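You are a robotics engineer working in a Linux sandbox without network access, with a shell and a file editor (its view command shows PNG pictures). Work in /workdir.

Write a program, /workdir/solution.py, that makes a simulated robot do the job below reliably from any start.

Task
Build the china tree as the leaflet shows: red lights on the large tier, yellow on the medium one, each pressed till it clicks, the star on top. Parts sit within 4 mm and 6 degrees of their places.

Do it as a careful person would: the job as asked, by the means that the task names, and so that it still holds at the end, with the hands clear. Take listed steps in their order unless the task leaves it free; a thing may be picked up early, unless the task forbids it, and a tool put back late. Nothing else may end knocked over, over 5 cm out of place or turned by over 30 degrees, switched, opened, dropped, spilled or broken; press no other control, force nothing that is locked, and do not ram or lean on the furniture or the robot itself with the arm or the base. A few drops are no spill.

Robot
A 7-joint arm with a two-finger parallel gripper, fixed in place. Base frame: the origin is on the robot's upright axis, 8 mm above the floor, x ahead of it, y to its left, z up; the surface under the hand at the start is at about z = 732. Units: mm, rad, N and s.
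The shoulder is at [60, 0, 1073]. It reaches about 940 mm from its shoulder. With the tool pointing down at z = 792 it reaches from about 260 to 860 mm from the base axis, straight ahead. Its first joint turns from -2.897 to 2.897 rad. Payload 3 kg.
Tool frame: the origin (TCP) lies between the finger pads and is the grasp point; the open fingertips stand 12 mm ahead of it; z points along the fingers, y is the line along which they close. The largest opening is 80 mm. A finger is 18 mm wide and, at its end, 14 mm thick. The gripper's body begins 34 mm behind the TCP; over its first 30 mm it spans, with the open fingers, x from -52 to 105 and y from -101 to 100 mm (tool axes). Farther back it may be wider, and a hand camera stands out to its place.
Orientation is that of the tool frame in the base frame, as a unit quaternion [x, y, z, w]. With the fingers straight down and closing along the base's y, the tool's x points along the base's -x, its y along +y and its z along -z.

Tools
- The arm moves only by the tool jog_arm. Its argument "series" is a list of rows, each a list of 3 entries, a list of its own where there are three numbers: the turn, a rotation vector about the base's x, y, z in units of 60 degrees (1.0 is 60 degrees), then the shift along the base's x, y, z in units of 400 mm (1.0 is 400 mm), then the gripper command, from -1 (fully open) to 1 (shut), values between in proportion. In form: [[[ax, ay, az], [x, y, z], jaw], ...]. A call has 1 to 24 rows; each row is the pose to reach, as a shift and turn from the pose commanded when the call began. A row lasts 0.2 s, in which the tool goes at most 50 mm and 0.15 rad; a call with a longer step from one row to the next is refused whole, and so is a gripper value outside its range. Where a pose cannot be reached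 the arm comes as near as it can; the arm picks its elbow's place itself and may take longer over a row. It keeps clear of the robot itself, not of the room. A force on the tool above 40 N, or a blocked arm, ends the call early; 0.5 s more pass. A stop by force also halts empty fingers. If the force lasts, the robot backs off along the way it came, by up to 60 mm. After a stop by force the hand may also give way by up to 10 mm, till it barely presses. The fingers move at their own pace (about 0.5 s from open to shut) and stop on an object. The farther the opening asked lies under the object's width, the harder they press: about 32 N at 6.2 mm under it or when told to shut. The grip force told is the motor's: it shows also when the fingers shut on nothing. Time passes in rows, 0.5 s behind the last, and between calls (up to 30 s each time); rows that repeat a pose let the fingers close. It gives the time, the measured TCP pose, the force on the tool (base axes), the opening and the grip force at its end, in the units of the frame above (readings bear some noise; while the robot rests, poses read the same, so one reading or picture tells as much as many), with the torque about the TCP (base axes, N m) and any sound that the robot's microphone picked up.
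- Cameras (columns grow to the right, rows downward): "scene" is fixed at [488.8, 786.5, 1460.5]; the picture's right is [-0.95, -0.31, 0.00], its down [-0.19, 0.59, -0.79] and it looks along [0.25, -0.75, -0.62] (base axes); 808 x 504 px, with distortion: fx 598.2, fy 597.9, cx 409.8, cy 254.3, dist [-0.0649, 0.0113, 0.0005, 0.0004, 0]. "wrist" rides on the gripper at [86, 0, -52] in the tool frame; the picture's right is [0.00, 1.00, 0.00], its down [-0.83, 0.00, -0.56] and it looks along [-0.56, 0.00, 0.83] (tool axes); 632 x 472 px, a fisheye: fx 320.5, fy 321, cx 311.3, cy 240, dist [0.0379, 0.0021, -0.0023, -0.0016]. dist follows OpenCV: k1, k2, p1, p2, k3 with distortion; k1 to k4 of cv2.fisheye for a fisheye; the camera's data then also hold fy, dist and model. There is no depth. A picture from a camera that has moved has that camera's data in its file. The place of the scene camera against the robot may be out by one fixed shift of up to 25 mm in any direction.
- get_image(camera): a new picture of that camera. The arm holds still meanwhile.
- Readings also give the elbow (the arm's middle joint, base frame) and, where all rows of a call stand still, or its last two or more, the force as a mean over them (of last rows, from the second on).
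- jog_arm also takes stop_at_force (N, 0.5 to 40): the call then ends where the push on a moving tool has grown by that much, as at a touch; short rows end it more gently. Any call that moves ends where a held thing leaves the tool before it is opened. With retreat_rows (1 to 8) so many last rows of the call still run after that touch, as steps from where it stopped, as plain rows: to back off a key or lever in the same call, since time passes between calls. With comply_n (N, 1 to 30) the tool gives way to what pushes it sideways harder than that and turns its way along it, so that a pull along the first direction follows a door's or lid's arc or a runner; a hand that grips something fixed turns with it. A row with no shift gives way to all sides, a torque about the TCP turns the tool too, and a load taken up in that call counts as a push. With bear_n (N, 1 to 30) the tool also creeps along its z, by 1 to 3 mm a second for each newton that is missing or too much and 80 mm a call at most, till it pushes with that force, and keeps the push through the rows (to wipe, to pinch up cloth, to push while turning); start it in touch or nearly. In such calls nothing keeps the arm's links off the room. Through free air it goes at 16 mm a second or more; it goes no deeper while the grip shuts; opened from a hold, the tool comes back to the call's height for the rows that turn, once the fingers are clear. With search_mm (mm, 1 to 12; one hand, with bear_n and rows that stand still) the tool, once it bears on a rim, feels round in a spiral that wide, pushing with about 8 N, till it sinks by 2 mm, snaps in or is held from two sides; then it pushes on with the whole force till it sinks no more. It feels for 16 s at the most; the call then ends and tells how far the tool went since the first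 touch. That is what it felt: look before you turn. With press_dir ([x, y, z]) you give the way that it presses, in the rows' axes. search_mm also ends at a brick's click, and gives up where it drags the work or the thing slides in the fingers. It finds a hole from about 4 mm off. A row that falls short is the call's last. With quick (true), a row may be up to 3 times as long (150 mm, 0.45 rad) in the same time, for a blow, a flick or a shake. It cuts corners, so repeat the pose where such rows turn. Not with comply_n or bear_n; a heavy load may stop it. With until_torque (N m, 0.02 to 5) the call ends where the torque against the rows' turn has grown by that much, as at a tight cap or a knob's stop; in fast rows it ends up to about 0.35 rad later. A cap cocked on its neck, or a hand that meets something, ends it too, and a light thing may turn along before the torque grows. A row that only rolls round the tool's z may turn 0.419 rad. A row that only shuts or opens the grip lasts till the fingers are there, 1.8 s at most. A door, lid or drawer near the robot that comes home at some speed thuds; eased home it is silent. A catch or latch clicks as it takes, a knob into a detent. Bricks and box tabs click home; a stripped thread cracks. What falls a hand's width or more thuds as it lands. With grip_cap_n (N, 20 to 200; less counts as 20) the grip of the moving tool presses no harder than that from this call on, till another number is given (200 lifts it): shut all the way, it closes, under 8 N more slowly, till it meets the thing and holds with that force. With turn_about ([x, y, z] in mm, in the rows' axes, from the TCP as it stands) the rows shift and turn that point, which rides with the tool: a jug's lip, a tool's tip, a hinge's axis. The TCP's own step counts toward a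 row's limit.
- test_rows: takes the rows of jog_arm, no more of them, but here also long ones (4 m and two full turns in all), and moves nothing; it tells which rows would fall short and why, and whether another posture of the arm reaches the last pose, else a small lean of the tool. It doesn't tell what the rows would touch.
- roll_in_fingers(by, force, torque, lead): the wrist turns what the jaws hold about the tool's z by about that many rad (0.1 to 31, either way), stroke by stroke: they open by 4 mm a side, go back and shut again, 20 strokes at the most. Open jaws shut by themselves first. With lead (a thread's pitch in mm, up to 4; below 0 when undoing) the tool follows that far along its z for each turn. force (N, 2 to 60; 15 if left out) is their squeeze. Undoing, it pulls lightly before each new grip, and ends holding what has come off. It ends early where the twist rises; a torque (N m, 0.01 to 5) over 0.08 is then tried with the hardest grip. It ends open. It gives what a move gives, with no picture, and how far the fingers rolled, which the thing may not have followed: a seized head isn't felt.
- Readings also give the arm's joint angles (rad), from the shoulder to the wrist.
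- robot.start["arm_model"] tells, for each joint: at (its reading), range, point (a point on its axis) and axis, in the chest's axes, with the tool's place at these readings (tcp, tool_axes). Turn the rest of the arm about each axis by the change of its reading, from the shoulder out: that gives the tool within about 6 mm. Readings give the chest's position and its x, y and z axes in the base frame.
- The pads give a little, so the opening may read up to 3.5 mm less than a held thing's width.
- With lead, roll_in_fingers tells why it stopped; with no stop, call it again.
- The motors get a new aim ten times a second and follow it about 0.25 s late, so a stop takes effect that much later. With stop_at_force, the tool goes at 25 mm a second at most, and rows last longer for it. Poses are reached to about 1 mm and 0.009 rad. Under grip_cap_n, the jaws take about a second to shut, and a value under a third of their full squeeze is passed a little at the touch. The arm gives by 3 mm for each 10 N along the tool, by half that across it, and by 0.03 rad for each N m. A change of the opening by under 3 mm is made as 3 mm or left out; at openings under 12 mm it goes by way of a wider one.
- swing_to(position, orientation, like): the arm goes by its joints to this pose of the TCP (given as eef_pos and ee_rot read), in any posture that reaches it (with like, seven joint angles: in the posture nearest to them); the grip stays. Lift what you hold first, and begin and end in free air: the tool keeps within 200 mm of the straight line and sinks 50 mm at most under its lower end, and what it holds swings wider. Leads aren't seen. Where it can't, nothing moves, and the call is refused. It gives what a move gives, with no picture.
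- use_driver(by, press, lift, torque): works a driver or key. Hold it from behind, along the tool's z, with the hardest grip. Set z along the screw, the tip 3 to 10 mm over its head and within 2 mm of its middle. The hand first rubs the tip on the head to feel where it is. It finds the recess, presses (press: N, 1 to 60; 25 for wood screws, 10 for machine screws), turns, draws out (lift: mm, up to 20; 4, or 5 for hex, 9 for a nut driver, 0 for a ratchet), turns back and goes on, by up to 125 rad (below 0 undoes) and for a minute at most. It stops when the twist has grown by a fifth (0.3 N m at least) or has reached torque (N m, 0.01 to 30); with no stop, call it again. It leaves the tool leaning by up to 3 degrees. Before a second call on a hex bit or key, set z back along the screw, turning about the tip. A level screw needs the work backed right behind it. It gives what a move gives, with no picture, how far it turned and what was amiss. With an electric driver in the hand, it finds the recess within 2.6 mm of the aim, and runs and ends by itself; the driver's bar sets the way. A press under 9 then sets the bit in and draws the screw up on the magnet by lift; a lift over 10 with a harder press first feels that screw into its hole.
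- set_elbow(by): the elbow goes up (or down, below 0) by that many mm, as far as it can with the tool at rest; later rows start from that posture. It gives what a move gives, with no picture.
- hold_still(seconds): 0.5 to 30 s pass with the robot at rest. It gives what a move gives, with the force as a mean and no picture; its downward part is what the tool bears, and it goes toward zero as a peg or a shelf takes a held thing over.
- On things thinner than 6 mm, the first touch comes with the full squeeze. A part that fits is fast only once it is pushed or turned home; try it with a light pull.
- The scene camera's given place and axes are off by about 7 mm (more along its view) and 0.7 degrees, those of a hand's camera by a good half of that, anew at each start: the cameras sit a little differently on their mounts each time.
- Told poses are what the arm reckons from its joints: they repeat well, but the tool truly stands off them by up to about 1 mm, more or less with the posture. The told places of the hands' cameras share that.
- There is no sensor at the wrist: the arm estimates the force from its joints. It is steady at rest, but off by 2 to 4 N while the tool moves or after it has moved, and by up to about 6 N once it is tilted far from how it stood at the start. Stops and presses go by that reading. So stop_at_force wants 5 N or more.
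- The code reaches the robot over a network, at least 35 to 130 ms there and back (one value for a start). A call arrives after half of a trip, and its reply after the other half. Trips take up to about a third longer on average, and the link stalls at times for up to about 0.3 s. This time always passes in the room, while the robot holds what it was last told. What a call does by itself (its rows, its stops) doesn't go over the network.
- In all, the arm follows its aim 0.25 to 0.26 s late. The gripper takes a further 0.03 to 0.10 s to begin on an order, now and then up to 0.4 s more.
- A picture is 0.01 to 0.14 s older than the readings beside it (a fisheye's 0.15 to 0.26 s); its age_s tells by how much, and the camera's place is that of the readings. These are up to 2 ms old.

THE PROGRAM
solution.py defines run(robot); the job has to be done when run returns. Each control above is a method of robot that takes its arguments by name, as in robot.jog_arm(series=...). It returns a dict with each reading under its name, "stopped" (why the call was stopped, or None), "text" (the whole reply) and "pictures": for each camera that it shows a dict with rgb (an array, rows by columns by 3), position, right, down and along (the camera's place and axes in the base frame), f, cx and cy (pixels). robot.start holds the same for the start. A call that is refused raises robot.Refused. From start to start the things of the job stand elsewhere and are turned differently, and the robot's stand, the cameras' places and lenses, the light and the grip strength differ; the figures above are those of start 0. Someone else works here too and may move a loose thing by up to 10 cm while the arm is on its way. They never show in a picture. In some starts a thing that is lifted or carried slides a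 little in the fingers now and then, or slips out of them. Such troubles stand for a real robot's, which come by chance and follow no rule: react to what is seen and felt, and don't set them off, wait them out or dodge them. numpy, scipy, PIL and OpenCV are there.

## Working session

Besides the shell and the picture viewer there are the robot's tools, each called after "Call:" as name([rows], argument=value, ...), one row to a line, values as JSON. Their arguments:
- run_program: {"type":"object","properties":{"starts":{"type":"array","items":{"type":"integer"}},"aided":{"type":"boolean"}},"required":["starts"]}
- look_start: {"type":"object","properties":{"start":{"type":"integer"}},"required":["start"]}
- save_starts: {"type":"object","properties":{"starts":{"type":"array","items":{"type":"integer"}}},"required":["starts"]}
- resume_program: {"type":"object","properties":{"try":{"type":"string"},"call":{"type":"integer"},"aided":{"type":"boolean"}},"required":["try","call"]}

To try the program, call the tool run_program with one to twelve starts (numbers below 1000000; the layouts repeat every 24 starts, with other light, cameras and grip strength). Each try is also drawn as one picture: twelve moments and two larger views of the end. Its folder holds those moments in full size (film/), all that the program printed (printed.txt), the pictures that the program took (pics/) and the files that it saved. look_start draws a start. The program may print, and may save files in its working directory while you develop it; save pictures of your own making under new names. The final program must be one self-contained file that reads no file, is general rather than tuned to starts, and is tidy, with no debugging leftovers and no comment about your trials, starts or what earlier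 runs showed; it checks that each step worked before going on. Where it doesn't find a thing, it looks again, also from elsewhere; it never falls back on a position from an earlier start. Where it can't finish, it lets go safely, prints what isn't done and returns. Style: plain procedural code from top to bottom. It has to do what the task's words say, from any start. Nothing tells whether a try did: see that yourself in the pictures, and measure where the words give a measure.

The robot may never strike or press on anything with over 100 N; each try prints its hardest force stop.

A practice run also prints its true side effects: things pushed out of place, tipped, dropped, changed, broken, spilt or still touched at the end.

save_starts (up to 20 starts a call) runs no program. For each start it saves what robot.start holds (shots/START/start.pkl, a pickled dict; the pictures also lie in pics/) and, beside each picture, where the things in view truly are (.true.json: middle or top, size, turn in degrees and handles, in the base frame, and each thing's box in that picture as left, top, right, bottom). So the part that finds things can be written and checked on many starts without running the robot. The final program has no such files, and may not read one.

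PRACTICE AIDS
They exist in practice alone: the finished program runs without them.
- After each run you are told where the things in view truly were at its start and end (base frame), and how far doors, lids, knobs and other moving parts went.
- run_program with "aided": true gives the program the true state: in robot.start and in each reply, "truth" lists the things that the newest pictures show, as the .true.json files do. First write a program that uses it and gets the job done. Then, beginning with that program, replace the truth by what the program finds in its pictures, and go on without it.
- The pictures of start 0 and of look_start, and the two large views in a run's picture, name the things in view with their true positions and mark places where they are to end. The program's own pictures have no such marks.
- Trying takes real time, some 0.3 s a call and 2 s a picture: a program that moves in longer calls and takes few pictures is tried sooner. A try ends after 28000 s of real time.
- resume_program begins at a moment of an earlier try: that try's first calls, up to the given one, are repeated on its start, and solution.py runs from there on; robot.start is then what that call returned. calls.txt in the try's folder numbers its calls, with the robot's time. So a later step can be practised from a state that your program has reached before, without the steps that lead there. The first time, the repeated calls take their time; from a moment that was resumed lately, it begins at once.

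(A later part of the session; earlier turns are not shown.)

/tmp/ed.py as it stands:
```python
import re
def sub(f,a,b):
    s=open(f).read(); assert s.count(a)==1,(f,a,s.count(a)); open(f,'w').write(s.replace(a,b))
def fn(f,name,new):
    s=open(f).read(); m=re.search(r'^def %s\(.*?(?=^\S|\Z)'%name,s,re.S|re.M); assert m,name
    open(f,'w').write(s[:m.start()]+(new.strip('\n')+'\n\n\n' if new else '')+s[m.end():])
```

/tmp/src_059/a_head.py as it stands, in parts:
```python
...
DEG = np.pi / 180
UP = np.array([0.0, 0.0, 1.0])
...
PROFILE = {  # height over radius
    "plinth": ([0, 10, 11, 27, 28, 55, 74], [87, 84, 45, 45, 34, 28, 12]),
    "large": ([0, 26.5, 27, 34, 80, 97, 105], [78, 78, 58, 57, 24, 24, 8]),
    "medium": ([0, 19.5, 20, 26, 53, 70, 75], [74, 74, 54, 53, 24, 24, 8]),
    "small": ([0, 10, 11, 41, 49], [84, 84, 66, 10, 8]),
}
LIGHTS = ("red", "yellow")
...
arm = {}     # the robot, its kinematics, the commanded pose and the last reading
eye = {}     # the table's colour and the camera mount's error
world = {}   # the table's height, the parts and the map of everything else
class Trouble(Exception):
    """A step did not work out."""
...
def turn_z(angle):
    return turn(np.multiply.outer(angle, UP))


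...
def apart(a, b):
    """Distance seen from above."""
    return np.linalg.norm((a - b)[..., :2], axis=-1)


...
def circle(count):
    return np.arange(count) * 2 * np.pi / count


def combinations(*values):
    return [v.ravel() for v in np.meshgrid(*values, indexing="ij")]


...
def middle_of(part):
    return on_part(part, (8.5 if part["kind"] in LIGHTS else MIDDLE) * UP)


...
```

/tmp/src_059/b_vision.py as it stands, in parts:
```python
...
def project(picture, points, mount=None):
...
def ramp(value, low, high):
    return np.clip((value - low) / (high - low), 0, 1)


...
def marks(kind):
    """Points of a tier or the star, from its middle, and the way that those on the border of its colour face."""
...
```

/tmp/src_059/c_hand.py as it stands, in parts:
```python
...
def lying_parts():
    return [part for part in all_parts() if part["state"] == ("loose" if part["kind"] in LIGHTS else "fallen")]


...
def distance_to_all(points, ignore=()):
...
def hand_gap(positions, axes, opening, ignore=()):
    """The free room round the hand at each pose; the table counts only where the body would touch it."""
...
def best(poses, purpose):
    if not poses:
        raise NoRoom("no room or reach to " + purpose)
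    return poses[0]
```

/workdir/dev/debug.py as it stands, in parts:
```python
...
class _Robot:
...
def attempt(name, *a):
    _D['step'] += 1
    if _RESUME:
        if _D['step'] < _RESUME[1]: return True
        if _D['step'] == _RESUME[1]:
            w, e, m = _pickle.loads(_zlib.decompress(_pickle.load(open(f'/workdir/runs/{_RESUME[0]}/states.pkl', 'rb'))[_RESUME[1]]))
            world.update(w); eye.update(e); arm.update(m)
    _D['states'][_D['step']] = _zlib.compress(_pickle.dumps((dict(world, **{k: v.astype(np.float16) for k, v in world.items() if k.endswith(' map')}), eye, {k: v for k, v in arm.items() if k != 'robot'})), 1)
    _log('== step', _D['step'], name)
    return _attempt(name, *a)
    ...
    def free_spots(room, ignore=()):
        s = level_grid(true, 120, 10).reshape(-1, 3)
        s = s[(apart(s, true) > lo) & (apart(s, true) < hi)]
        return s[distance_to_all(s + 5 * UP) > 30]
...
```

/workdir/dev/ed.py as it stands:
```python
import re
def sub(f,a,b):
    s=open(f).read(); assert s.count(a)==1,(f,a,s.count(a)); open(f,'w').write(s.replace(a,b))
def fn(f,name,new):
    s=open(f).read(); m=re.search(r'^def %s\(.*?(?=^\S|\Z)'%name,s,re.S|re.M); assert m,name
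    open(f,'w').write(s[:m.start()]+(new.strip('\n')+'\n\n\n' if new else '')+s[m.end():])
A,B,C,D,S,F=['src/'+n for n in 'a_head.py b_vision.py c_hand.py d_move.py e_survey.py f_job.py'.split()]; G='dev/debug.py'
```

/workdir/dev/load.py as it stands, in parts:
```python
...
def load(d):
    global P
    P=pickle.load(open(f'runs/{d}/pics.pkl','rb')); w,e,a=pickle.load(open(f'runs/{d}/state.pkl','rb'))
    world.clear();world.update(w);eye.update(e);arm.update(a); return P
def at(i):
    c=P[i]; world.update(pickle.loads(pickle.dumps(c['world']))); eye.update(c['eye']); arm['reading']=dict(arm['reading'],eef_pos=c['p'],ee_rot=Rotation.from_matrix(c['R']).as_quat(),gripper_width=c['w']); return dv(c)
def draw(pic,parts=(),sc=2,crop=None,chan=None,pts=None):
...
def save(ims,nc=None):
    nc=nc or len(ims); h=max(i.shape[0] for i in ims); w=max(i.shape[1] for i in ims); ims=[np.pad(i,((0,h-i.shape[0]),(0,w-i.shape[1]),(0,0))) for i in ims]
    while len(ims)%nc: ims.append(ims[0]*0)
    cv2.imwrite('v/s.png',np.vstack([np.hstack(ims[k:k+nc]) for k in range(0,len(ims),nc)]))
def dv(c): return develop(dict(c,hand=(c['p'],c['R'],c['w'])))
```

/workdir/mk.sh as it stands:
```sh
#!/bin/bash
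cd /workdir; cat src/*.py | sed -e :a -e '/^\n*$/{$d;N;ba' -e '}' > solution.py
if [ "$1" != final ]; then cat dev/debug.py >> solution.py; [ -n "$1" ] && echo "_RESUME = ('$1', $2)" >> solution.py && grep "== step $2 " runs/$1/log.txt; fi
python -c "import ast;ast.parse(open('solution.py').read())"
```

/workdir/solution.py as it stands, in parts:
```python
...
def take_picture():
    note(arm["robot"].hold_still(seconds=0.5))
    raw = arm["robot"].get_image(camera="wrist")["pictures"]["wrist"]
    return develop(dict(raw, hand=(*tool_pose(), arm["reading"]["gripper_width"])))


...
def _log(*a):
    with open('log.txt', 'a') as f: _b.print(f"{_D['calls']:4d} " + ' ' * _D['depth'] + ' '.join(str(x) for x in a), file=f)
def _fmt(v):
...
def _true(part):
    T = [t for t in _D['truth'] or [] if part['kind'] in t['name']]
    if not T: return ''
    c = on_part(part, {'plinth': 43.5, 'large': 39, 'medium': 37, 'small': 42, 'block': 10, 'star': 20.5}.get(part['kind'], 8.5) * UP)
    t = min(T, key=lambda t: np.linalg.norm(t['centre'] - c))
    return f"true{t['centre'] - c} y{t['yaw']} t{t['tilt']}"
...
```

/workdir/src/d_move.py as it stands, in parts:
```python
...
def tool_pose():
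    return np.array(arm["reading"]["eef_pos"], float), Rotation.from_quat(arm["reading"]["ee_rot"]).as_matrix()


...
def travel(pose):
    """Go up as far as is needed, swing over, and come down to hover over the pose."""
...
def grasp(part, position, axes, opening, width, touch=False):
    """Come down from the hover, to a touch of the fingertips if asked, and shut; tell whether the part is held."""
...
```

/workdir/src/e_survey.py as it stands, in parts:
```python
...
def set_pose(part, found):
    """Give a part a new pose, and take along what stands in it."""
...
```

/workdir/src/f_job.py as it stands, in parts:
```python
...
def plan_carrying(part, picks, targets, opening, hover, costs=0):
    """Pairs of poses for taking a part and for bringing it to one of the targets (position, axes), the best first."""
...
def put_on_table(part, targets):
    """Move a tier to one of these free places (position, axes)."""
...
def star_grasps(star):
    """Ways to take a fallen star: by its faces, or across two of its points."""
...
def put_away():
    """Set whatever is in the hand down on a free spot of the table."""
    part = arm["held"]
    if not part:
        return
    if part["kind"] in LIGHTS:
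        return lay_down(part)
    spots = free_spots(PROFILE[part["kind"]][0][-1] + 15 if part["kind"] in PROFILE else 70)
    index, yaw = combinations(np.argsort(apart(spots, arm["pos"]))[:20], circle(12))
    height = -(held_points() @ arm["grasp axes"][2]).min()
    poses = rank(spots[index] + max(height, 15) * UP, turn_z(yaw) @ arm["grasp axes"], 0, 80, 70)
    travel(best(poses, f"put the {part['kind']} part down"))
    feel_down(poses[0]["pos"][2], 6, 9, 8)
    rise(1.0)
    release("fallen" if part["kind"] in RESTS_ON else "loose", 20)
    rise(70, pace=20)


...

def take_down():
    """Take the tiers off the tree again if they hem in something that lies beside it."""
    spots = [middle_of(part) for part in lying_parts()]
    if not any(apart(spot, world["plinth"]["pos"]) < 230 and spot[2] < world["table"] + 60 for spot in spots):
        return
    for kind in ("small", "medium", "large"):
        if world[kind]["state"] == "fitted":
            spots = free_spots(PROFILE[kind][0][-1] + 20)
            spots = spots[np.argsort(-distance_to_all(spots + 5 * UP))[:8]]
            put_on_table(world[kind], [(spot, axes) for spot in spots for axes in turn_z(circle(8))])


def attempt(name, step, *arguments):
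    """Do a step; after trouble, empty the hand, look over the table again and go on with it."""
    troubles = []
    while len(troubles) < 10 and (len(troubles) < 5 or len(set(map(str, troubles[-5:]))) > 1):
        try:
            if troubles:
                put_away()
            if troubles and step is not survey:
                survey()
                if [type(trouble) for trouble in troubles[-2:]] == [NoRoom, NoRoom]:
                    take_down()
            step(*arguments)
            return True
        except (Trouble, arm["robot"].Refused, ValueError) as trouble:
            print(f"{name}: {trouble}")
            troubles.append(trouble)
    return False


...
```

```bash
cd /workdir && n=$(grep '== step 5' runs/064_start2012/log.txt | awk '{print $1}'); ./lg 064_start2012 $n 2000 | cut -c1-170
```

```text
 579 measure small@[596.9 168.4 894.3]/62.8/0.1 -> 0.05 q1.00 
 579 is_seated small -> True 
 579 == step 5 the star
 579 fit_star 
 579 take_from_block star@[ 609.7 -164.2 768.8]/-88.3/0.0 pose[ 609.7 -164.2 799.8] q[-0.3 0.4 0. 2.1 0. 0.6 -1.9] c0.4 7.50
 582 measure block@[606.7 -82.4 749.8]/-88.3/0.0 -> 0.59 q1.00 
 584 feel_down 800.74 0 -> 0.16 
 585 grasp star@[ 609.1 -164.4 769.7]/-88.3/0.0 [ 609.1 -164.4 800.7] 17.50 7.50 -> True 
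 588 * thud the held thing left the tool; [628.5, 4.5, 1016.3] [0.0, 8.8, 4.2] 0.0
 589 survey 
 620 fit_fallen star <3> [737.5 198.9 753.8] -> star@[758.5 192.7 754.3]/173.9/92.4 0.32 
 620 find_fallen star@[628.6 4. 985.1]/-80.3/0.1 <6> -> True 
 620 find_loose_lights <6> -> [] 
 620 fit_star 
 620 take_fallen_star star@[758.5 192.7 754.3]/173.9/92.4 
 620 !! take_fallen_star star@[758.5 192.7 754.3]/173.9/92.4 NoRoom('no room or reach to take the star')
 620 survey 
 649 fit_fallen star <3> [737.5 198.9 753.8] -> star@[758.7 192.6 754.2]/173.5/92.6 0.30 
 649 find_fallen star@[758.5 192.7 754.3]/173.9/92.4 <6> -> True 
 649 find_loose_lights <6> -> [] 
 649 fit_star 
 649 take_fallen_star star@[758.7 192.6 754.2]/173.5/92.6 
 649 !! take_fallen_star star@[758.7 192.6 754.2]/173.5/92.6 NoRoom('no room or reach to take the star')
 649 survey 
 678 fit_fallen star <3> [737.5 198.9 753.8] -> star@[758.8 192.6 753.6]/173.4/92.0 0.29 
 678 find_fallen star@[758.7 192.6 754.2]/173.5/92.6 <6> -> True 
 678 find_loose_lights <6> -> [] 
 681 measure small@[596.7 168.3 894.4]/62.8/0.2 -> 0.23 q1.00 
 683 feel_down 975.42 0 -> 0.38 
 684 grasp small@[596.7 168.3 894.4]/62.8/0.2 [596.6 168.3 975.4] 40 20 -> True 
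 689 feel_down 830.18 4 9 -> -0.58 
 695 measure medium@[596.7 168.4 840. ]/17.5/0.2 -> 0.43 q0.82 
 697 feel_down 908.96 0 -> -0.46 
 698 grasp medium@[596.7 168.4 840. ]/17.5/0.2 [597.1 168.4 909. ] 59 39 -> True 
 703 feel_down 817.44 4 9 -> -0.34 
 709 measure large@[597.7 168.4 782.1]/62.6/0.1 -> 0.12 q0.93 
 711 feel_down 855.08 0 -> -0.18 
 712 grasp large@[597.7 168.4 782.1]/62.6/0.1 [597.6 168.1 855.1] 73 53 -> True 
 718 feel_down 821.72 4 9 -> 2.68 
 720 fit_star 
 720 is_seated large -> False 
 720 seat_tier large@[ 517.5 -401.1 748.8]/0.0/0.0
 724 measure plinth@[598. 167.8 748.8]/0.0/0.0 -> 0.51 q1.00 
 727 measure large@[ 517.8 -401.7 748.2]/2.6/0.2 -> 2.71 q0.89 
 729 feel_down 821.23 0 -> 0.17 
 730 grasp large@[ 517.8 -401.7 748.2]/2.6/0.2 [ 517.8 -401.7 821.2] 73 53 -> True 
 735 fit large@[598. 166.4 851.8]/60.6/0.2 q0.84 
 738 feel_down 857.82 12 9 2.00 -> -0.42 
 738 peck [598.4 169.2 857.8] 53.00 -> None 
 743 measure large@[598.9 168. 782.3]/62.3/0.2 -> 0.54 q0.91 
 743 is_seated large -> True 
 743 inspect large@[598.9 168. 782.3]/62.3/0.2
 746 measure large@[599. 167.8 782.2]/62.2/0.5 -> 0.30 q0.88 
 746 is_seated large -> True 
 746 is_seated medium -> False 
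 746 seat_tier medium@[367.5 348.9 748.8]/45.0/0.0
 749 measure large@[599. 167.9 782.1]/62.2/0.6 -> 0.11 q0.89 
 752 measure medium@[367.2 349. 748.1]/47.7/0.4 -> 1.76 q0.83 
 754 feel_down 817.14 0 -> 0.06 
 755 grasp medium@[367.2 349. 748.1]/47.7/0.4 [367.2 349. 817.1] 59 39 -> True 
 760 fit medium@[599. 168.5 878.4]/19.7/0.5 q0.80 
 762 feel_down 909.19 12 9 2.00 -> 0.01 
 762 peck [598.7 166.9 909.2] 20.00 -> None 
 767 measure medium@[599.6 167.2 840. ]/17.0/0.1 -> 0.66 q0.83 
 767 is_seated medium -> True 
 767 inspect medium@[599.6 167.2 840. ]/17.0/0.1
 770 measure medium@[599.9 167. 839.9]/16.9/0.4 -> 0.43 q0.92 
 770 is_seated medium -> True 
 770 is_seated small -> False 
 770 seat_tier small@[292.5 548.9 748.8]/90.0/0.0
 773 measure medium@[599.9 167. 839.9]/16.9/0.3 -> 0.01 q0.88 
 776 measure small@[292.4 549.9 748.3]/90.3/0.5 -> 1.13 q1.00 
 778 feel_down 829.33 0 -> 0.37 
 779 grasp small@[292.4 549.9 748.3]/90.3/0.5 [292.4 549.9 829.3] 40 20 -> True 
 780 * None stopped in row 4: the held thi [292.1, 549.4, 916.2] [-0.8, 0.2, 1.1] 0.0
 781 survey 
 800 find_fallen small@[292.1 549.7 834.9]/90.3/0.6 <6> -> True 
 813 fit_fallen star <3> [737.5 198.9 753.8] -> star@[758.9 192.7 754.3]/174.0/92.1 0.27 
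 813 find_fallen star@[758.8 192.6 753.6]/173.4/92.0 <6> -> True 
 813 find_loose_lights <6> -> [] 
 813 fit_star 
 813 is_seated small -> False 
 813 seat_tier small@[291.4 546.6 748.8]/84.0/0.0
 817 measure medium@[600. 167.5 840.1]/16.8/0.3 -> 0.50 q0.89 
 820 measure small@[291.9 548.1 748.5]/85.6/0.4 -> 2.14 q1.00 
 822 feel_down 829.51 0 -> -0.31 
 823 grasp small@[291.9 548.1 748.5]/85.6/0.4 [291.9 548.1 829.5] 40 20 -> True 
 827 fit small@[600.2 166.5 932.4]/18.4/0.2 q1.00 
 829 feel_down 975.03 12 9 2.00 -> 0.37 
 829 peck [599.3 168.5 975. ] 20.00 -> None 
 834 measure small@[599.5 168. 894.5]/16.9/0.3 -> 0.76 q1.00 
 834 is_seated small -> True 
 834 inspect small@[599.5 168. 894.5]/16.9/0.3
 837 measure small@[599.6 167.5 894.1]/17.1/0.2 -> 0.52 q1.00 
 837 is_seated small -> True 
 837 take_fallen_star star@[758.9 192.7 754.3]/174.0/92.1 
 837 !! take_fallen_star star@[758.9 192.7 754.3]/174.0/92.1 NoRoom('no room or reach to take the star')
 837 survey 
 867 fit_fallen star <3> [737.5 193.9 753.8] -> star@[758.6 192.9 753.6]/173.6/91.3 0.30 
 867 find_fallen star@[758.9 192.7 754.3]/174.0/92.1 <6> -> True 
 867 find_loose_lights <6> -> [] 
 867 fit_star 
 867 take_fallen_star star@[758.6 192.9 753.6]/173.6/91.3 
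 867 !! take_fallen_star star@[758.6 192.9 753.6]/173.6/91.3 NoRoom('no room or reach to take the star')
 867 survey 
 898 fit_fallen star <3> [737.5 198.9 753.8] -> star@[758.7 192.6 753.5]/173.7/91.8 0.32 
 898 find_fallen star@[758.6 192.9 753.6]/173.6/91.3 <6> -> True 
 898 find_loose_lights <6> -> [] 
 901 measure small@[599.3 167.9 894.4]/17.0/0.5 -> 0.52 q1.00 
 903 feel_down 975.38 0 -> 0.52 
 904 grasp small@[599.3 167.9 894.4]/17.0/0.5 [599.5 167.7 975.4] 40 20 -> True 
 909 feel_down 830.42 4 9 -> -0.72 
 915 measure medium@[599.5 167.5 840.1]/17.0/0.1 -> 0.54 q0.84 
 917 feel_down 909.08 0 -> -0.18 
 918 grasp medium@[599.5 167.5 840.1]/17.0/0.1 [599.7 167.8 909.1] 59 39 -> True 
 919 * None stopped in row 4: the held thi [599.4, 167.7, 989.6] [0.0, -0.7, -0.2] 0.0
 920 survey 
 940 find_fallen medium@[599.7 167.5 920.7]/17.0/0.3 <6> -> True 
 952 fit_fallen star <3> [737.5 198.9 753.8] -> star@[758.8 192.5 753.7]/173.8/92.1 0.27 
 952 find_fallen star@[758.7 192.6 753.5]/173.7/91.8 <6> -> True 
 952 find_loose_lights <6> -> [] 
 952 fit_star 
 952 is_seated small -> False 
 952 seat_tier small@[342.5 598.9 748.8]/45.0/0.0
 956 measure medium@[599. 167.8 840. ]/17.9/0.3 -> 0.78 q0.89 
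 959 measure small@[342.4 599.3 748.5]/45.2/0.2 -> 0.51 q1.00 
 961 feel_down 829.55 0 -> -0.45 
 962 grasp small@[342.4 599.3 748.5]/45.2/0.2 [342.4 599.3 829.5] 40 20 -> True 
 966 fit small@[598.9 169. 929.5]/20.8/0.3 q1.00 
 968 feel_down 977.43 12 9 2.00 -> 0.37 
 968 peck [598.8 167.9 977.4] 20.00 -> None 
 973 measure small@[599.1 167.8 894.4]/18.0/0.5 -> 0.32 q1.00 
 973 is_seated small -> True 
 973 inspect small@[599.1 167.8 894.4]/18.0/0.5
 976 measure small@[599.2 167.5 894.1]/18.0/0.4 -> 0.28 q1.00 
 976 is_seated small -> True 
 976 take_fallen_star star@[758.8 192.5 753.7]/173.8/92.1 
 976 !! take_fallen_star star@[758.8 192.5 753.7]/173.8/92.1 NoRoom('no room or reach to take the star')
 976 survey 
1006 fit_fallen star <3> [737.5 198.9 753.8] -> star@[758.6 192.4 753.9]/173.4/92.2 0.32 
1006 find_fallen star@[758.8 192.5 753.7]/173.8/92.1 <6> -> True 
1006 find_loose_lights <6> -> [] 
1006 fit_star 
1006 take_fallen_star star@[758.6 192.4 753.9]/173.4/92.2 
1006 !! take_fallen_star star@[758.6 192.4 753.9]/173.4/92.2 NoRoom('no room or reach to take the star')
1006 survey 
1036 fit_fallen star <3> [737.5 198.9 753.8] -> star@[758.5 192.7 753.9]/173.5/91.8 0.32 
1036 find_fallen star@[758.6 192.4 753.9]/173.4/92.2 <6> -> True 
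1036 find_loose_lights <6> -> [] 
1039 measure small@[598.9 167.4 894.4]/18.1/0.5 -> 0.33 q1.00 
1041 feel_down 975.44 0 -> -0.04 
1042 grasp small@[598.9 167.4 894.4]/18.1/0.5 [599.4 167.7 975.4] 40 20 -> True 
1047 feel_down 829.66 4 9 -> -0.56 
1053 measure medium@[598.7 168.1 839.9]/18.0/0.0 -> 0.53 q0.83 
1055 feel_down 908.90 0 -> -0.20 
1056 grasp medium@[598.7 168.1 839.9]/18.0/0.0 [598.8 168.3 908.9] 59 39 -> True 
1057 * None stopped in row 4: the held thi [598.9, 168.1, 989.3] [0.1, 0.1, 0.6] 0.0
1059 end 1393.7834913730621 121.102450039 [-1.4 -1.3 6.9 -0.1 0.3 0. ]
```

View /workdir/runs/064_start2012/film.png

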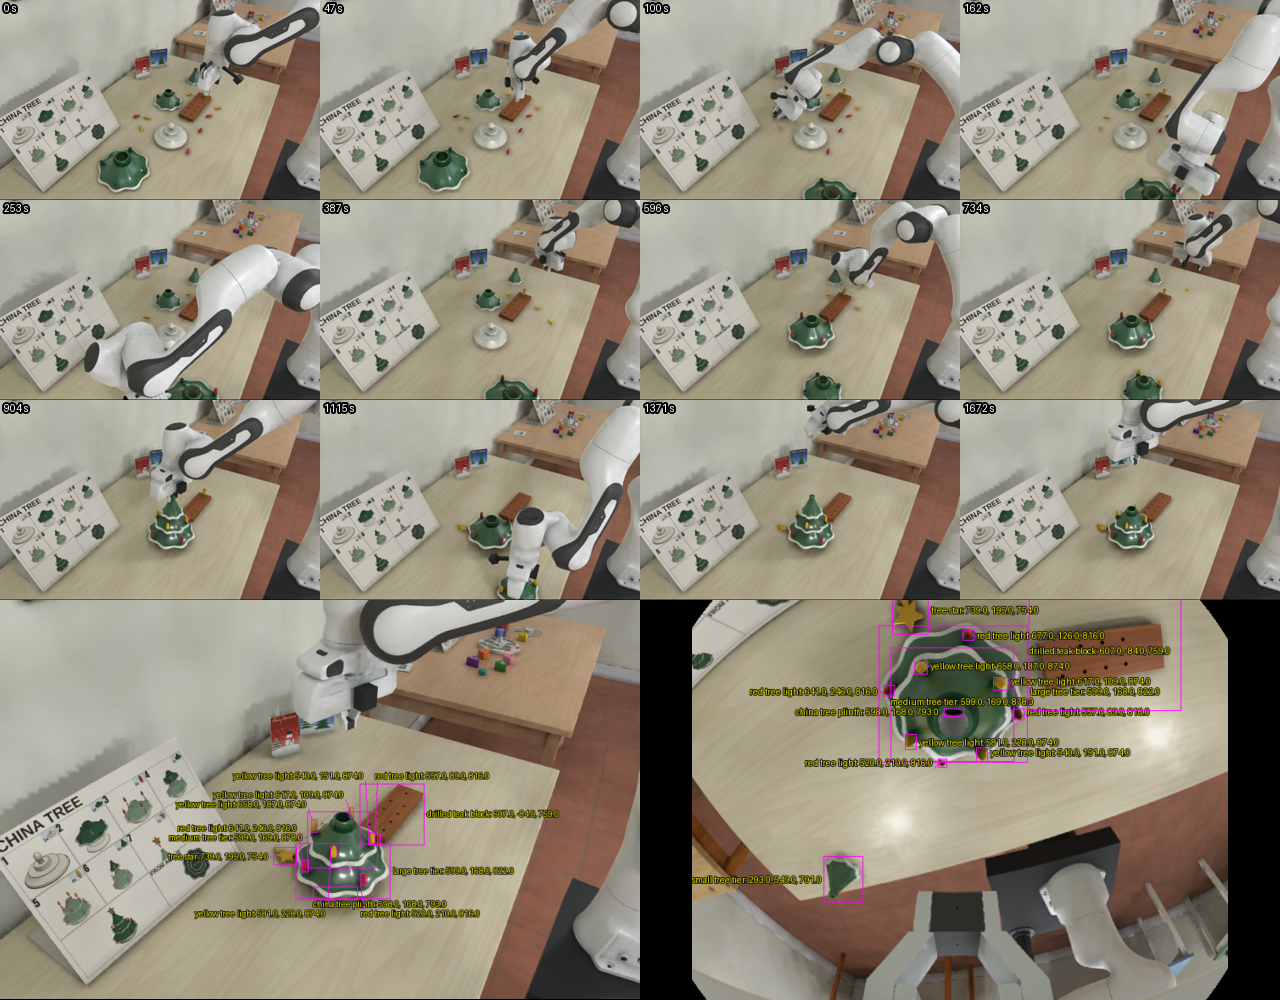

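```bash
cd /workdir && cat dev/load.py && python - <<'EOF'
import sys; sys.path.insert(0,'dev')
from ed import *
fn(F, 'take_down', '''
def set_aside(tier):
    spots = free_spots(PROFILE[tier["kind"]][0][-1] + 20)
    spots = spots[np.argsort(-distance_to_all(spots + 5 * UP))[:8]]
    put_on_table(tier, [(spot, axes) for spot in spots for axes in turn_z(circle(8))])


def free_hemmed_in():
    """Move what lies close beside the tree into the open, taking off as many tiers as that needs."""
    for part in lying_parts():
        if apart(middle_of(part), world["plinth"]["pos"]) > 230 or middle_of(part)[2] > world["table"] + 60:
            continue
        if part["kind"] in LIGHTS:
            grasps, move_away = ways_to_take, move_aside
        elif part["kind"] == "star":
            grasps, move_away = star_grasps, take_fallen_star
        else:
            grasps, move_away = neck_grasps, set_aside
        for kind in ("small", "medium", "large"):
            if world[kind]["state"] == "fitted" and not grasps(part):
                set_aside(world[kind])
        move_away(part)
''')
sub(F, '''                    take_down()''', '''                    free_hemmed_in()''')
sub(F, '''while len(troubles) < 10 and''', '''while len(troubles) < 15 and''')
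fn(F, 'take_fallen_star', '''
def take_fallen_star(star, targets=()):
    """Take the star for the top of the tree; where it cannot go there, take it only to put it away in the open."""
    picks = star_grasps(star)
    plans = targets and plan_carrying(star, [pick for pick in picks if pick["square"]], targets, 62, 35)
    pick, place = plans[0] if plans else (best(picks, "take the star"), None)
    travel(pick)
    if not grasp(star, pick["pos"], pick["axes"], pick["width"] + 12, pick["width"]) or not place:
        raise Trouble("the star has to be taken anew")
    return place
''')
sub(F, '''    index, yaw = combinations(np.argsort(apart(spots, arm["pos"]))[:20], circle(12))
''', '''    cost = apart(spots, arm["pos"]) + 600 * ramp(apart(spots, world["plinth"]["pos"]), 280, 140)
    index, yaw = combinations(np.argsort(cost)[:20], circle(12))
''')
EOF
awk 'length>120' src/*.py; ./mk.sh; grep -n '== step' runs/064_start2012/log.txt; sed -n 586,592p runs/064_start2012/calls.txt
```

```text
import glob,pickle,time,sys
for _f in sorted(glob.glob('/workdir/src/*.py')): exec(open(_f).read())
np.set_printoptions(precision=2,suppress=True,linewidth=170)
def load(d):
    global P
    P=pickle.load(open(f'runs/{d}/pics.pkl','rb')); w,e,a=pickle.load(open(f'runs/{d}/state.pkl','rb'))
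    world.clear();world.update(w);eye.update(e);arm.update(a); return P
def at(i):
    c=P[i]; world.update(pickle.loads(pickle.dumps(c['world']))); eye.update(c['eye']); arm['reading']=dict(arm['reading'],eef_pos=c['p'],ee_rot=Rotation.from_matrix(c['R']).as_quat(),gripper_width=c['w']); return dv(c)
def draw(pic,parts=(),sc=2,crop=None,chan=None,pts=None):
    im=pic['rgb'][:,:,::-1].copy() if chan is None else np.dstack([(pic[chan]*255).clip(0,255).astype(np.uint8)]*3)
    im=cv2.resize(im,None,fx=sc,fy=sc,interpolation=cv2.INTER_CUBIC)
    L=[] if pts is None else [pts]
    for p in parts:
        _,cu,f=outlines(p,camera_pose(pic)[0]); L.append(cu[f])
    for X in L:
        for u in project(pic,X): cv2.circle(im,tuple(((u+.5)*sc-.5).round().astype(int)),1,(255,255,0),-1)
    if crop: im=im[int(crop[1]*sc):int(crop[3]*sc),int(crop[0]*sc):int(crop[2]*sc)]
    return im
def save(ims,nc=None):
    nc=nc or len(ims); h=max(i.shape[0] for i in ims); w=max(i.shape[1] for i in ims); ims=[np.pad(i,((0,h-i.shape[0]),(0,w-i.shape[1]),(0,0))) for i in ims]
    while len(ims)%nc: ims.append(ims[0]*0)
    cv2.imwrite('v/s.png',np.vstack([np.hstack(ims[k:k+nc]) for k in range(0,len(ims),nc)]))
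def dv(c): return develop(dict(c,hand=(c['p'],c['R'],c['w'])))
1:   0 == step 1 finding the parts
35:  38 == step 2 the large tier with the red lights
206: 320 == step 3 the medium tier with the yellow lights
354: 556 == step 4 the small tier
378: 579 == step 5 the star
586 924.0 s jog_arm
587 926.1 s jog_arm
588 927.5 s swing_to
589 929.5 s hold_still
590 930.4 s jog_arm
591 931.6 s jog_arm
592 934.2 s swing_to
```

```bash
cd /workdir && python - <<'EOF'
import sys; sys.path.insert(0,'dev')
from ed import *
sub(G, "world.update(w); eye.update(e); arm.update(m)", "world.update(w); eye.update(e); arm.update(m); arm['reading'] = arm['robot'].start; arm['pos'], arm['axes'] = tool_pose(); arm['opening'] = arm['reading']['gripper_width']")
EOF
cat > /tmp/t.py <<'EOF'
exec(open('dev/load.py').read())
P=load('064_start2012')
i=[k for k,c in enumerate(P) if int(c['tag'][1:])>=640][0]; at(i)
star=world['star']; print(star['pos'],star['state'],[world[k]['state'] for k in PROFILE])
T0=TILTS
for T in (T0, np.array([0,-45,-35,-25,-12,6,12,18,24,30])*DEG):
    TILTS=T
    print(len(star_grasps(star)))
TILTS=T0
for k in ('small','medium','large'):
    set_pose(world[k],dict(world[k],pos=np.array([300,500,750.]))); g=star_grasps(star); print(k,len(g),[round(x['cost'],1) for x in g])
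EOF
python /tmp/t.py; ./mk.sh 064_start2012 5
```

```text
[737.49 198.9  725.8 ] fallen ['fitted', 'fitted', 'fitted', 'fitted']
0
0
small 3 [np.float64(0.5), np.float64(4.2), np.float64(7.7)]
medium 5 [np.float64(0.4), np.float64(0.5), np.float64(1.0), np.float64(4.2), np.float64(5.3)]
large 20 [np.float64(0.3), np.float64(0.5), np.float64(0.6), np.float64(0.6), np.float64(0.8), np.float64(0.8), np.float64(1.0), np.float64(1.1), np.float64(1.2), np.float64(1.3), np.float64(2.0), np.float64(2.2), np.float64(2.7), np.float64(2.9), np.float64(3.3), np.float64(4.2), np.float64(4.5), np.float64(5.3), np.float64(5.7), np.float64(6.8)]
 579 == step 5 the star
```

Call:
resume_program(try="064_start2012", call=589, aided=true)

```text
start 2012: the program ran to its end; ended at 1345 s after 257 calls; force stops 0; side effects: none; picture: runs/065_start2012/film.png
truly, at the start (base frame, mm): china tree plinth middle [598.0, 168.0, 793.0], turned 94.0 degrees; large tree tier middle [654.0, 418.0, 788.0], turned -22.0 degrees; medium tree tier middle [748.0, -39.0, 786.0], turned -86.0 degrees; small tree tier middle [734.0, -307.0, 791.0], turned 108.0 degrees; tree star middle [609.0, -166.0, 789.0], turned -89.0 degrees; red tree light middle [810.0, 147.0, 755.0], turned -116.0 degrees; red tree light middle [508.0, 56.0, 755.0], turned -85.0 degrees; red tree light middle [491.0, 200.0, 755.0], turned 111.0 degrees; red tree light middle [520.0, -57.0, 755.0], turned -122.0 degrees; yellow tree light middle [511.0, -140.0, 755.0], turned 48.0 degrees; yellow tree light middle [738.0, 202.0, 755.0], turned 133.0 degrees; yellow tree light middle [692.0, -159.0, 755.0], turned 55.0 degrees; yellow tree light middle [760.0, 126.0, 755.0], turned -159.0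 degrees; drilled teak block middle [607.0, -84.0, 759.0], turned -89.0 degrees
truly, at the end (base frame, mm): china tree plinth middle [598.0, 168.0, 793.0], turned 94.0 degrees; large tree tier middle [598.0, 168.0, 822.0], turned 17.0 degrees; medium tree tier middle [597.0, 168.0, 878.0], turned -73.0 degrees; small tree tier middle [597.0, 169.0, 937.0], turned 152.0 degrees; tree star middle [597.0, 170.0, 999.0], turned 17.0 degrees; red tree light middle [519.0, 210.0, 816.0], turned 144.0 degrees; red tree light middle [676.0, 127.0, 816.0], turned -72.0 degrees; red tree light middle [556.0, 90.0, 816.0], turned -87.0 degrees; red tree light middle [639.0, 247.0, 816.0], turned 18.0 degrees; yellow tree light middle [656.0, 186.0, 874.0], turned 64.0 degrees; yellow tree light middle [537.0, 150.0, 874.0], turned -180.0 degrees; yellow tree light middle [615.0, 109.0, 875.0], turned -40.0 degrees; yellow tree light middle [578.0, 227.0, 874.0], turned 75.0 degrees
the star: the star part cannot be taken from the block
the star: no room or reach to take the star
the star: no room or reach to take the star
the star: the star has to be taken anew
the star: the star does not stand on the top
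The tree is built.
```

```bash
cd /workdir && ./lg 065_start2012 90 2000 find_loose | cut -c1-170
```

```text
 91 fit_fallen star <3> [737.5 198.9 753.8] -> star@[758.4 192.6 754.1]/173.8/92.5 0.30 true[0.9 0.2 0.8] y84.0 t92
 91 find_fallen star@[758.5 192.6 753.5]/173.5/91.8 <6> -> True 
 94 measure small@[596.6 168.3 894.4]/62.8/0.3 -> 0.26 q1.00 true[ 0.2 -0.3 0.6] y152.0 t0
 96 feel_down 975.40 0 -> -0.00 
 97 grasp small@[596.6 168.3 894.4]/62.8/0.3 [596.5 168.3 975.4] 40 20 -> True 
 102 feel_down 829.80 4 9 -> -0.40 
 104 take_fallen_star star@[758.4 192.6 754.1]/173.8/92.5
 110 feel_down 764.32 0 -> -0.02 
 111 grasp star@[758.4 192.6 754.1]/173.8/92.5 [738. 200.1 764.3] 61 49 -> True 
 111 !! take_fallen_star star@[758.4 192.6 754.1]/173.8/92.5 Trouble('the star has to be taken anew')
 116 feel_down 766.74 6 9 8 -> -2.24 
 119 survey 
 153 fit_fallen star <3> [737.5 -76.1 753.8] -> star@[754.5 -95.1 754. ]/136.4/91.7 0.19 true[-0.6 -0. 0.7] y46.0 t92
 153 find_fallen star@[756.2 -93.5 755.3]/144.0/92.8 <6> -> True 
 153 fit_star 
 153 is_seated small -> False 
 153 seat_tier small@[292.5 548.9 748.8]/90.0/0.0
 157 measure medium@[596.9 168.2 839.8]/17.4/0.0 -> 0.13 q0.88 true[ 0.1 -0.2 1.2] y-73.0 t0
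 160 measure small@[293.5 549.5 748.3]/90.2/0.4 -> 1.27 q1.00 true[-0.3 -0.5 0.7] y180.0 t0
 162 feel_down 829.33 0 -> 0.47 
 163 grasp small@[293.5 549.5 748.3]/90.2/0.4 [293.5 549.5 829.3] 40 20 -> True 
 167 fit small@[596.8 169.8 931.1]/59.4/0.6 q0.99 true[-0.4 0.3 -0.1] y149.0 t0 
 169 feel_down 974.98 12 9 2.00 -> 1.12 
 169 peck [597.4 167.9 975. ] 20.00 -> None 
 174 measure small@[597.1 169.4 894.5]/62.4/0.3 -> 0.32 q1.00 true[ 0.1 -0.5 0.5] y152.0 t0
 174 is_seated small -> True 
 174 inspect small@[597.1 169.4 894.5]/62.4/0.3
 177 measure small@[597. 169. 894.2]/62.4/0.2 -> 0.37 q1.00 true[ 0.1 -0.1 0.8] y152.0 t0
 177 is_seated small -> True 
 177 take_fallen_star star@[754.5 -95.1 754. ]/136.4/91.7 
 181 feel_down 762.48 0 -> 0.12 
 182 grasp star@[754.5 -95.1 754. ]/136.4/91.7 [728.5 -70.2 762.5] 61 49 -> True 
 187 * None stopped in row 6: the force on [599.9, 159.4, 1027.7] [-2.0, -1.3, 6.0] 47.9 tre1012/8
 188 * None stopped in row 4: the force on [600.0, 159.3, 1027.4] [-1.3, -2.5, 5.3] 47.9 tre1013/9
 188 feel_down 1013.80 12 12 2.00 -> 13.60 
 191 * None stopped in row 6: the force on [600.9, 158.3, 1026.5] [-1.4, 0.1, 5.6] 47.6 tre1013/10
 192 * None stopped in row 5: the force on [601.2, 158.5, 1025.2] [-1.1, -0.5, 4.0] 42.3 tre1017/22
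 192 ~~ in hand jog_arm tree s [ 5.3 -4.5 0.3] 18.0 22 42.3
 193 * None stopped in row 12: the force o [600.4, 157.7, 1008.4] [-2.1, -2.2, 4.6] 42.0 sma937/0 tre1000/22
 193 feel_down 1013.80 12 12 2.00 -> -5.40 
 193 peck [ 599.9 159.8 1013.8] 13.00 -> None 
 194 ~~ moved jog_arm tree s [590.0, 165.0, 1000.0] [10. 3. -1.] -11.0 49 tcp [600.4, 157.7, 1008.4] 54.2
 195 * thud [600.1, 158.3, 1067.3] [-0.4, -0.9, 4.6] 54.2
 195 ~~ moved jog_arm tree s [600.0, 168.0, 999.0] [ 216. -11. -224.] 156.0 93 tcp [600.1, 158.3, 1067.3] 54.2
 196 ~~ moved jog_arm tree s [816.0, 157.0, 775.0] [ 29. -52. -21.] -42.0 92 tcp [600.3, 158.3, 1087.9] 54.2
 201 !! fit_star Trouble('the star does not stand on the top')
 201 survey 
 233 fit_fallen star <3> [852.5 108.9 753.8] -> star@[827.1 94.8 754. ]/31.0/92.3 0.21 true[ 0.3 -0.3 0.9] y121.0 t92
 233 find_fallen star@[597.3 167.1 972.9]/-162.3/0.3 <6> -> True 
 233 fit_star 
 233 take_fallen_star star@[827.1 94.8 754. ]/31.0/92.3 
 238 feel_down 763.72 0 -> 0.48 
 239 grasp star@[827.1 94.8 754. ]/31.0/92.3 [857.6 112.8 763.7] 61 49 -> True 
 246 * None stopped in row 13: the force o [593.3, 179.7, 1014.4] [-2.8, 2.3, 4.1] 47.9 tre999/0
 246 feel_down 1013.66 12 12 2.00 -> 0.74 
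 246 peck [ 593.5 180.2 1013.7] 13.00 -> None 
 255 end 272.33547735214233 46.44445477 [-1.4 -1.3 6.9 -0.1 0.3 0. ]
```

```bash
cd /workdir && for f in $(grep -l take_fallen_star runs/0[4-6]*/log.txt); do echo "$f takes $(grep -c '^ *[0-9]* *take_fallen_star' $f) anew $(grep -c 'taken anew' $f) notop $(grep -c 'does not stand on the top' $f) noseat $(grep -c 'star part does not go' $f) $(tail -1 $(dirname $f)/printed.txt | cut -c1-40)"; done | tail -40; echo; cat runs/05[7-9]*/printed.txt runs/06[0-4]*/printed.txt | sed 's/.*: the \(.*\) part slipped.*/slip \1/' | cut -c1-70 | sort | uniq -c | sort -rn | head -20
```

```text
runs/044_start33/log.txt takes 1 anew 0 notop 0 noseat 0 The tree is built.
runs/064_start2012/log.txt takes 6 anew 0 notop 0 noseat 0 Not done: the star
runs/064_start2020/log.txt takes 1 anew 0 notop 0 noseat 0 The tree is built.
runs/065_start2012/log.txt takes 5 anew 1 notop 1 noseat 0 The tree is built.

     45 The tree is built.
      7 slip red
      6 the star: no room or reach to take the star
      4 the large tier with the red lights: the hand was held up (None)
      4 slip yellow
      4 slip medium
      3 the large tier with the red lights: the hand was held up (stopped in r
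      2 the medium tier with the yellow lights: the hand was held up (stopped 
      2 the large tier with the red lights: the large part does not go into it
      2 the large tier with the red lights: something is in the hand's way
      2 the large tier with the red lights: a red light does not go into its s
      2 slip star
      2 slip small
      1 {'stopped': None, 'clock': 282.5, 'eef_pos': [587.8, -323.4, 795.2], '
      1 {'stopped': 'stopped in row 11: the force on the tool passed its limit
      1 the large tier with the red lights: no room or reach to press a light
      1 the large tier with the red lights: a red light does not click
      1 no draw
      1 [('small tree tier', [667.0, -263.0, 790.0], 0), ('tree star', [542.0,
      1 [('china tree plinth', [415.0, 604.0, 789.0], 0), ('large tree tier', 
```

```bash
cd /workdir && python - <<'EOF'
import sys; sys.path.insert(0,'dev')
from ed import *
s=open(G).read()
s+='''_pk = peck
def peck(*a, **k):
    if arm['held']['kind'] == 'star' and arm['held width'] > 20:
        take_picture(); _log('STAR held', _fmt(arm['held']), _true(arm['held']), arm['held pos'], arm['held axes'][:, 2], arm['reading']['gripper_width'])
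    return _pk(*a, **k)
'''
open(G,'w').write(s)
EOF
./mk.sh 064_start2018 5; echo "_LOOP = 8" >> solution.py
```

```text
 583 == step 5 the star
```

Call:
resume_program(try="064_start2018", call=583, aided=true)

```text
start 2018: the program ran to its end; ended at 1435 s after 288 calls; force stops 0; side effects: none; picture: runs/066_start2018/film.png
truly, at the start (base frame, mm): china tree plinth middle [244.0, 488.0, 793.0], turned 121.0 degrees; large tree tier middle [151.0, 766.0, 788.0], turned -132.0 degrees; medium tree tier middle [625.0, 656.0, 786.0], turned 137.0 degrees; small tree tier middle [762.0, 350.0, 791.0], turned -72.0 degrees; tree star middle [557.0, 295.0, 790.0], turned -48.0 degrees; red tree light middle [263.0, 284.0, 755.0], turned -73.0 degrees; red tree light middle [313.0, 314.0, 755.0], turned 28.0 degrees; red tree light middle [605.0, 506.0, 755.0], turned 117.0 degrees; red tree light middle [402.0, 538.0, 755.0], turned -47.0 degrees; yellow tree light middle [457.0, 551.0, 755.0], turned 55.0 degrees; yellow tree light middle [615.0, 374.0, 755.0], turned -31.0 degrees; yellow tree light middle [398.0, 328.0, 755.0], turned 89.0 degrees; yellow tree light middle [467.0, 279.0, 755.0], turned -66.0 degrees
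truly, at the end (base frame, mm): china tree plinth middle [244.0, 488.0, 793.0], turned 122.0 degrees; large tree tier middle [244.0, 487.0, 822.0], turned -110.0 degrees; medium tree tier middle [244.0, 487.0, 878.0], turned 70.0 degrees; small tree tier middle [243.0, 488.0, 937.0], turned -20.0 degrees; tree star middle [567.0, 376.0, 764.0], turned 116.0 degrees; red tree light middle [163.0, 449.0, 816.0], turned 159.0 degrees; red tree light middle [206.0, 568.0, 816.0], turned 63.0 degrees; red tree light middle [281.0, 406.0, 816.0], turned -49.0 degrees; red tree light middle [324.0, 525.0, 816.0], turned -19.0 degrees; yellow tree light middle [185.0, 508.0, 874.0], turned 166.0 degrees; yellow tree light middle [265.0, 546.0, 874.0], turned 23.0 degrees; yellow tree light middle [223.0, 429.0, 874.0], turned -68.0 degrees; yellow tree light middle [302.0, 466.0, 874.0], turned 0.0 degrees; drilled teak block middle [503.0, 356.0, 759.0], turned -48.0 degrees; christmas card middle [905.0, 564.0, 817.0], turned -54.0 degrees
the star: the star has to be taken anew
the star: the star has to be taken anew
the star: the star has to be taken anew
the star: the star has to be taken anew
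the star: the star has to be taken anew
Not done: the star
```

```bash
cd /workdir && grep -e 'STAR held' -e '!!' -e RESULT -e 'grasp star' -e '12 12' -e 'in hand' runs/066_start2018/log.txt | sed 's/  */ /g' | cut -c1-190
```

```text
 6 grasp star@[556. 296.3 769.8]/-48.4/0.1 [556. 296.3 800.8] 17.50 7.50 -> True 
 13 feel_down 1009.52 12 12 2.00 -> 0.98 
 19 RESULT [([244.0, 488.0, 937.0], -19.0, 0), ([244.0, 488.0, 1000.0], -20.0, 0)]
 23 grasp star@[242.8 488.5 979.8]/-20.1/0.0 [ 243.2 488.3 1009.8] 20 7.50 -> True 
 62 grasp star@[549.2 292.2 782. ]/5.2/0.2 [549.2 292.3 813.1] 19.50 7.50 -> True 
 66 feel_down 1009.97 12 12 2.00 -> -0.07 
 72 RESULT [([243.0, 488.0, 937.0], -20.0, 0), ([243.0, 489.0, 1000.0], -110.0, 0)]
 76 grasp star@[243.1 488.6 978.7]/69.8/0.1 [ 243.2 488.3 1009.8] 20 7.50 -> True 
 123 grasp star@[548.6 369.7 770.2]/20.2/108.4 [580.2 383.8 769.7] 61 49 -> False 
 123 !! take_fallen_star star@[548.6 369.7 770.2]/20.2/108.4 Trouble('the star has to be taken anew')
 164 grasp star@[548.5 369.5 770. ]/20.8/109.3 [579.8 383.8 769.1] 61 49 -> False 
 164 !! take_fallen_star star@[548.5 369.5 770. ]/20.8/109.3 Trouble('the star has to be taken anew')
 205 grasp star@[548.4 369.4 769.8]/20.7/109.0 [579.9 383.7 769. ] 61 49 -> False 
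 205 !! take_fallen_star star@[548.4 369.4 769.8]/20.7/109.0 Trouble('the star has to be taken anew')
 246 grasp star@[548.4 369.3 770.5]/20.8/109.7 [579.6 383.6 769.2] 61 49 -> False 
 246 !! take_fallen_star star@[548.4 369.3 770.5]/20.8/109.7 Trouble('the star has to be taken anew')
 287 grasp star@[548.6 369.7 770.3]/20.6/109.6 [579.9 383.8 769.2] 61 49 -> False 
 287 !! take_fallen_star star@[548.6 369.7 770.3]/20.6/109.6 Trouble('the star has to be taken anew')
```

```bash
cd /workdir && ./lg 066_start2018 110 170 | cut -c1-190; cat > /tmp/t.py <<'EOF'
exec(open('dev/load.py').read())
P=load('066_start2018')
star=world['star']; b=world['block']
print(star['pos'],star['axes'], (star['pos']-b['pos'])@b['axes'], (middle_of(star)-b['pos'])@b['axes'], world['table'])
for g in star_grasps(star): print(g['pos'],g['axes'][:,1],g['axes'][:,2],round(g['cost'],1),g['square'], hand_gap(g['pos'][None],g['axes'][None],61,[star]))
ims=[]
for c in P[-3:]:
    p=dv(c); u=project(p,middle_of(star)); ims.append(draw(p,sc=3,crop=(u[0]-70,max(0,u[1]-60),u[0]+70,u[1]+60),pts=middle_of(star)+marks('star')[0]@star['axes'].T))
save(ims)
EOF
python /tmp/t.py
```

```text
 116 fit_fallen star <3> [576.5 384. 754.2] -> star@[548.6 369.7 770.2]/20.2/108.4 0.18 true[ 0.1 -0.5 0.3] y116.0 t109
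 116 find_fallen star@[555.5 300.1 813.2]/18.4/0.3 <6> -> True 
 116 find_loose_lights <6> -> [] 
 116 fit_star 
 116 take_fallen_star star@[548.6 369.7 770.2]/20.2/108.4 
 122 feel_down 769.66 0 -> 5.64 
 123 grasp star@[548.6 369.7 770.2]/20.2/108.4 [580.2 383.8 769.7] 61 49 -> False 
 123 !! take_fallen_star star@[548.6 369.7 770.2]/20.2/108.4 Trouble('the star has to be taken anew')
 123 survey 
 157 fit_fallen star <3> [576.5 384. 754.2] -> star@[548.5 369.5 770. ]/20.8/109.3 0.20 true[ 0.5 -0.3 0.7] y116.0 t109
 157 find_fallen star@[548.6 369.7 770.2]/20.2/108.4 <6> -> True 
 157 find_loose_lights <6> -> [] 
 157 fit_star 
 157 take_fallen_star star@[548.5 369.5 770. ]/20.8/109.3 
 163 feel_down 769.05 0 -> 5.95 
 164 grasp star@[548.5 369.5 770. ]/20.8/109.3 [579.8 383.8 769.1] 61 49 -> False 
 164 !! take_fallen_star star@[548.5 369.5 770. ]/20.8/109.3 Trouble('the star has to be taken anew')
 164 survey 
[548.56 369.66 770.32] [[-0.43  0.2   0.88]
 [ 0.86  0.39  0.33]
 [-0.27  0.9  -0.34]] [22.2  43.08 20.46] [31.64 67.72 11.08] 749.2
[579.56 383.12 767.62] [ 0.43 -0.86  0.27] [ 0.12 -0.25 -0.96] 0.4 True [15.96]
[579.92 383.79 769.16] [ 0.43 -0.86  0.27] [-0.07 -0.33 -0.94] 0.4 True [14.66]
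[580.34 384.3  770.12] [ 0.43 -0.86  0.27] [-0.25 -0.41 -0.88] 0.6 True [14.51]
[578.81 383.23 769.16] [ 0.43 -0.86  0.27] [ 0.31 -0.15 -0.94] 0.8 True [18.02]
[579.56 383.12 767.62] [-0.43  0.86 -0.27] [ 0.12 -0.25 -0.96] 1.0 True [15.96]
[579.92 383.79 769.16] [-0.43  0.86 -0.27] [-0.07 -0.33 -0.94] 1.0 True [14.66]
[580.37 384.33 770.17] [-0.43  0.86 -0.27] [-0.27 -0.41 -0.87] 1.2 True [14.55]
[578.81 383.23 769.16] [-0.43  0.86 -0.27] [ 0.31 -0.15 -0.94] 1.5 True [18.02]
[578.1  383.2  770.17] [ 0.43 -0.86  0.27] [ 0.49 -0.03 -0.87] 1.6 True [11.03]
[566.75 383.91 772.31] [-0.17 -0.89  0.42] [-0.28 -0.36 -0.89] 2.2 False [3.47]
[566.75 383.91 772.31] [ 0.17  0.89 -0.42] [-0.28 -0.36 -0.89] 2.8 False [3.47]
[567.42 384.21 773.21] [-0.17 -0.89  0.42] [-0.47 -0.3  -0.83] 3.0 False [4.11]
[566.01 383.37 770.85] [-0.17 -0.89  0.42] [-0.08 -0.41 -0.91] 3.1 False [1.63]
[580.59 374.8  771.28] [-0.71 -0.58  0.4 ] [-0.31 -0.26 -0.91] 3.3 False [1.49]
[580.7  375.69 772.74] [-0.71 -0.58  0.4 ] [-0.17 -0.41 -0.89] 3.5 False [1.51]
[565.53 384.15 772.31] [-0.17 -0.89  0.42] [ 0.13 -0.44 -0.89] 3.5 False [1.63]
[581.49 374.73 772.74] [-0.71 -0.58  0.4 ] [-0.44 -0.09 -0.89] 3.5 False [1.5]
[566.01 383.37 770.85] [ 0.17  0.89 -0.42] [-0.08 -0.41 -0.91] 3.7 False [1.63]
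[580.61 376.46 773.7 ] [-0.71 -0.58  0.4 ] [-0.01 -0.56 -0.83] 3.8 False [1.5]
[582.18 374.52 773.65] [-0.71 -0.58  0.4 ] [-0.54  0.08 -0.84] 3.8 False [1.5]
[567.47 384.22 773.26] [ 0.17  0.89 -0.42] [-0.49 -0.29 -0.82] 3.9 False [4.]
[580.59 374.8  771.28] [ 0.71  0.58 -0.4 ] [-0.31 -0.26 -0.91] 3.9 False [1.49]
[564.98 384.7  773.26] [-0.17 -0.89  0.42] [ 0.34 -0.45 -0.82] 3.9 False [1.63]
[580.7  375.69 772.74] [ 0.71  0.58 -0.4 ] [-0.17 -0.41 -0.89] 4.1 False [1.51]
[565.53 384.15 772.31] [ 0.17  0.89 -0.42] [ 0.13 -0.44 -0.89] 4.1 False [1.63]
[581.49 374.73 772.74] [ 0.71  0.58 -0.4 ] [-0.44 -0.09 -0.89] 4.2 False [1.5]
[582.22 374.5  773.7 ] [ 0.71  0.58 -0.4 ] [-0.55  0.09 -0.83] 4.5 False [1.5]
[580.74 384.61 770.45] [-0.43  0.86 -0.27] [-0.41 -0.46 -0.79] 4.8 True [15.3]
[580.63 376.4  773.65] [ 0.71  0.58 -0.4 ] [-0.03 -0.55 -0.84] 4.9 False [1.5]
[569.08 372.32 775.6 ] [-0.86  0.5  -0.03] [ 0.13  0.17 -0.98] 5.2 False [0.08]
[570.23 374.37 776.93] [-0.86  0.5  -0.03] [-0.27 -0.51 -0.82] 5.3 False [0.]
[568.76 371.82 776.59] [-0.86  0.5  -0.03] [ 0.22  0.34 -0.91] 6.0 False [0.14]
[569.08 372.32 775.6 ] [ 0.86 -0.5   0.03] [ 0.13  0.17 -0.98] 7.2 False [0.08]
[570.43 374.71 776.75] [-0.86  0.5  -0.03] [-0.34 -0.62 -0.71] 7.5 False [2.11]
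[568.74 371.78 776.64] [ 0.86 -0.5   0.03] [ 0.23  0.35 -0.91] 8.0 False [0.19]
[568.5  371.39 776.93] [ 0.86 -0.5   0.03] [ 0.31  0.49 -0.82] 8.0 False [0.8]
```

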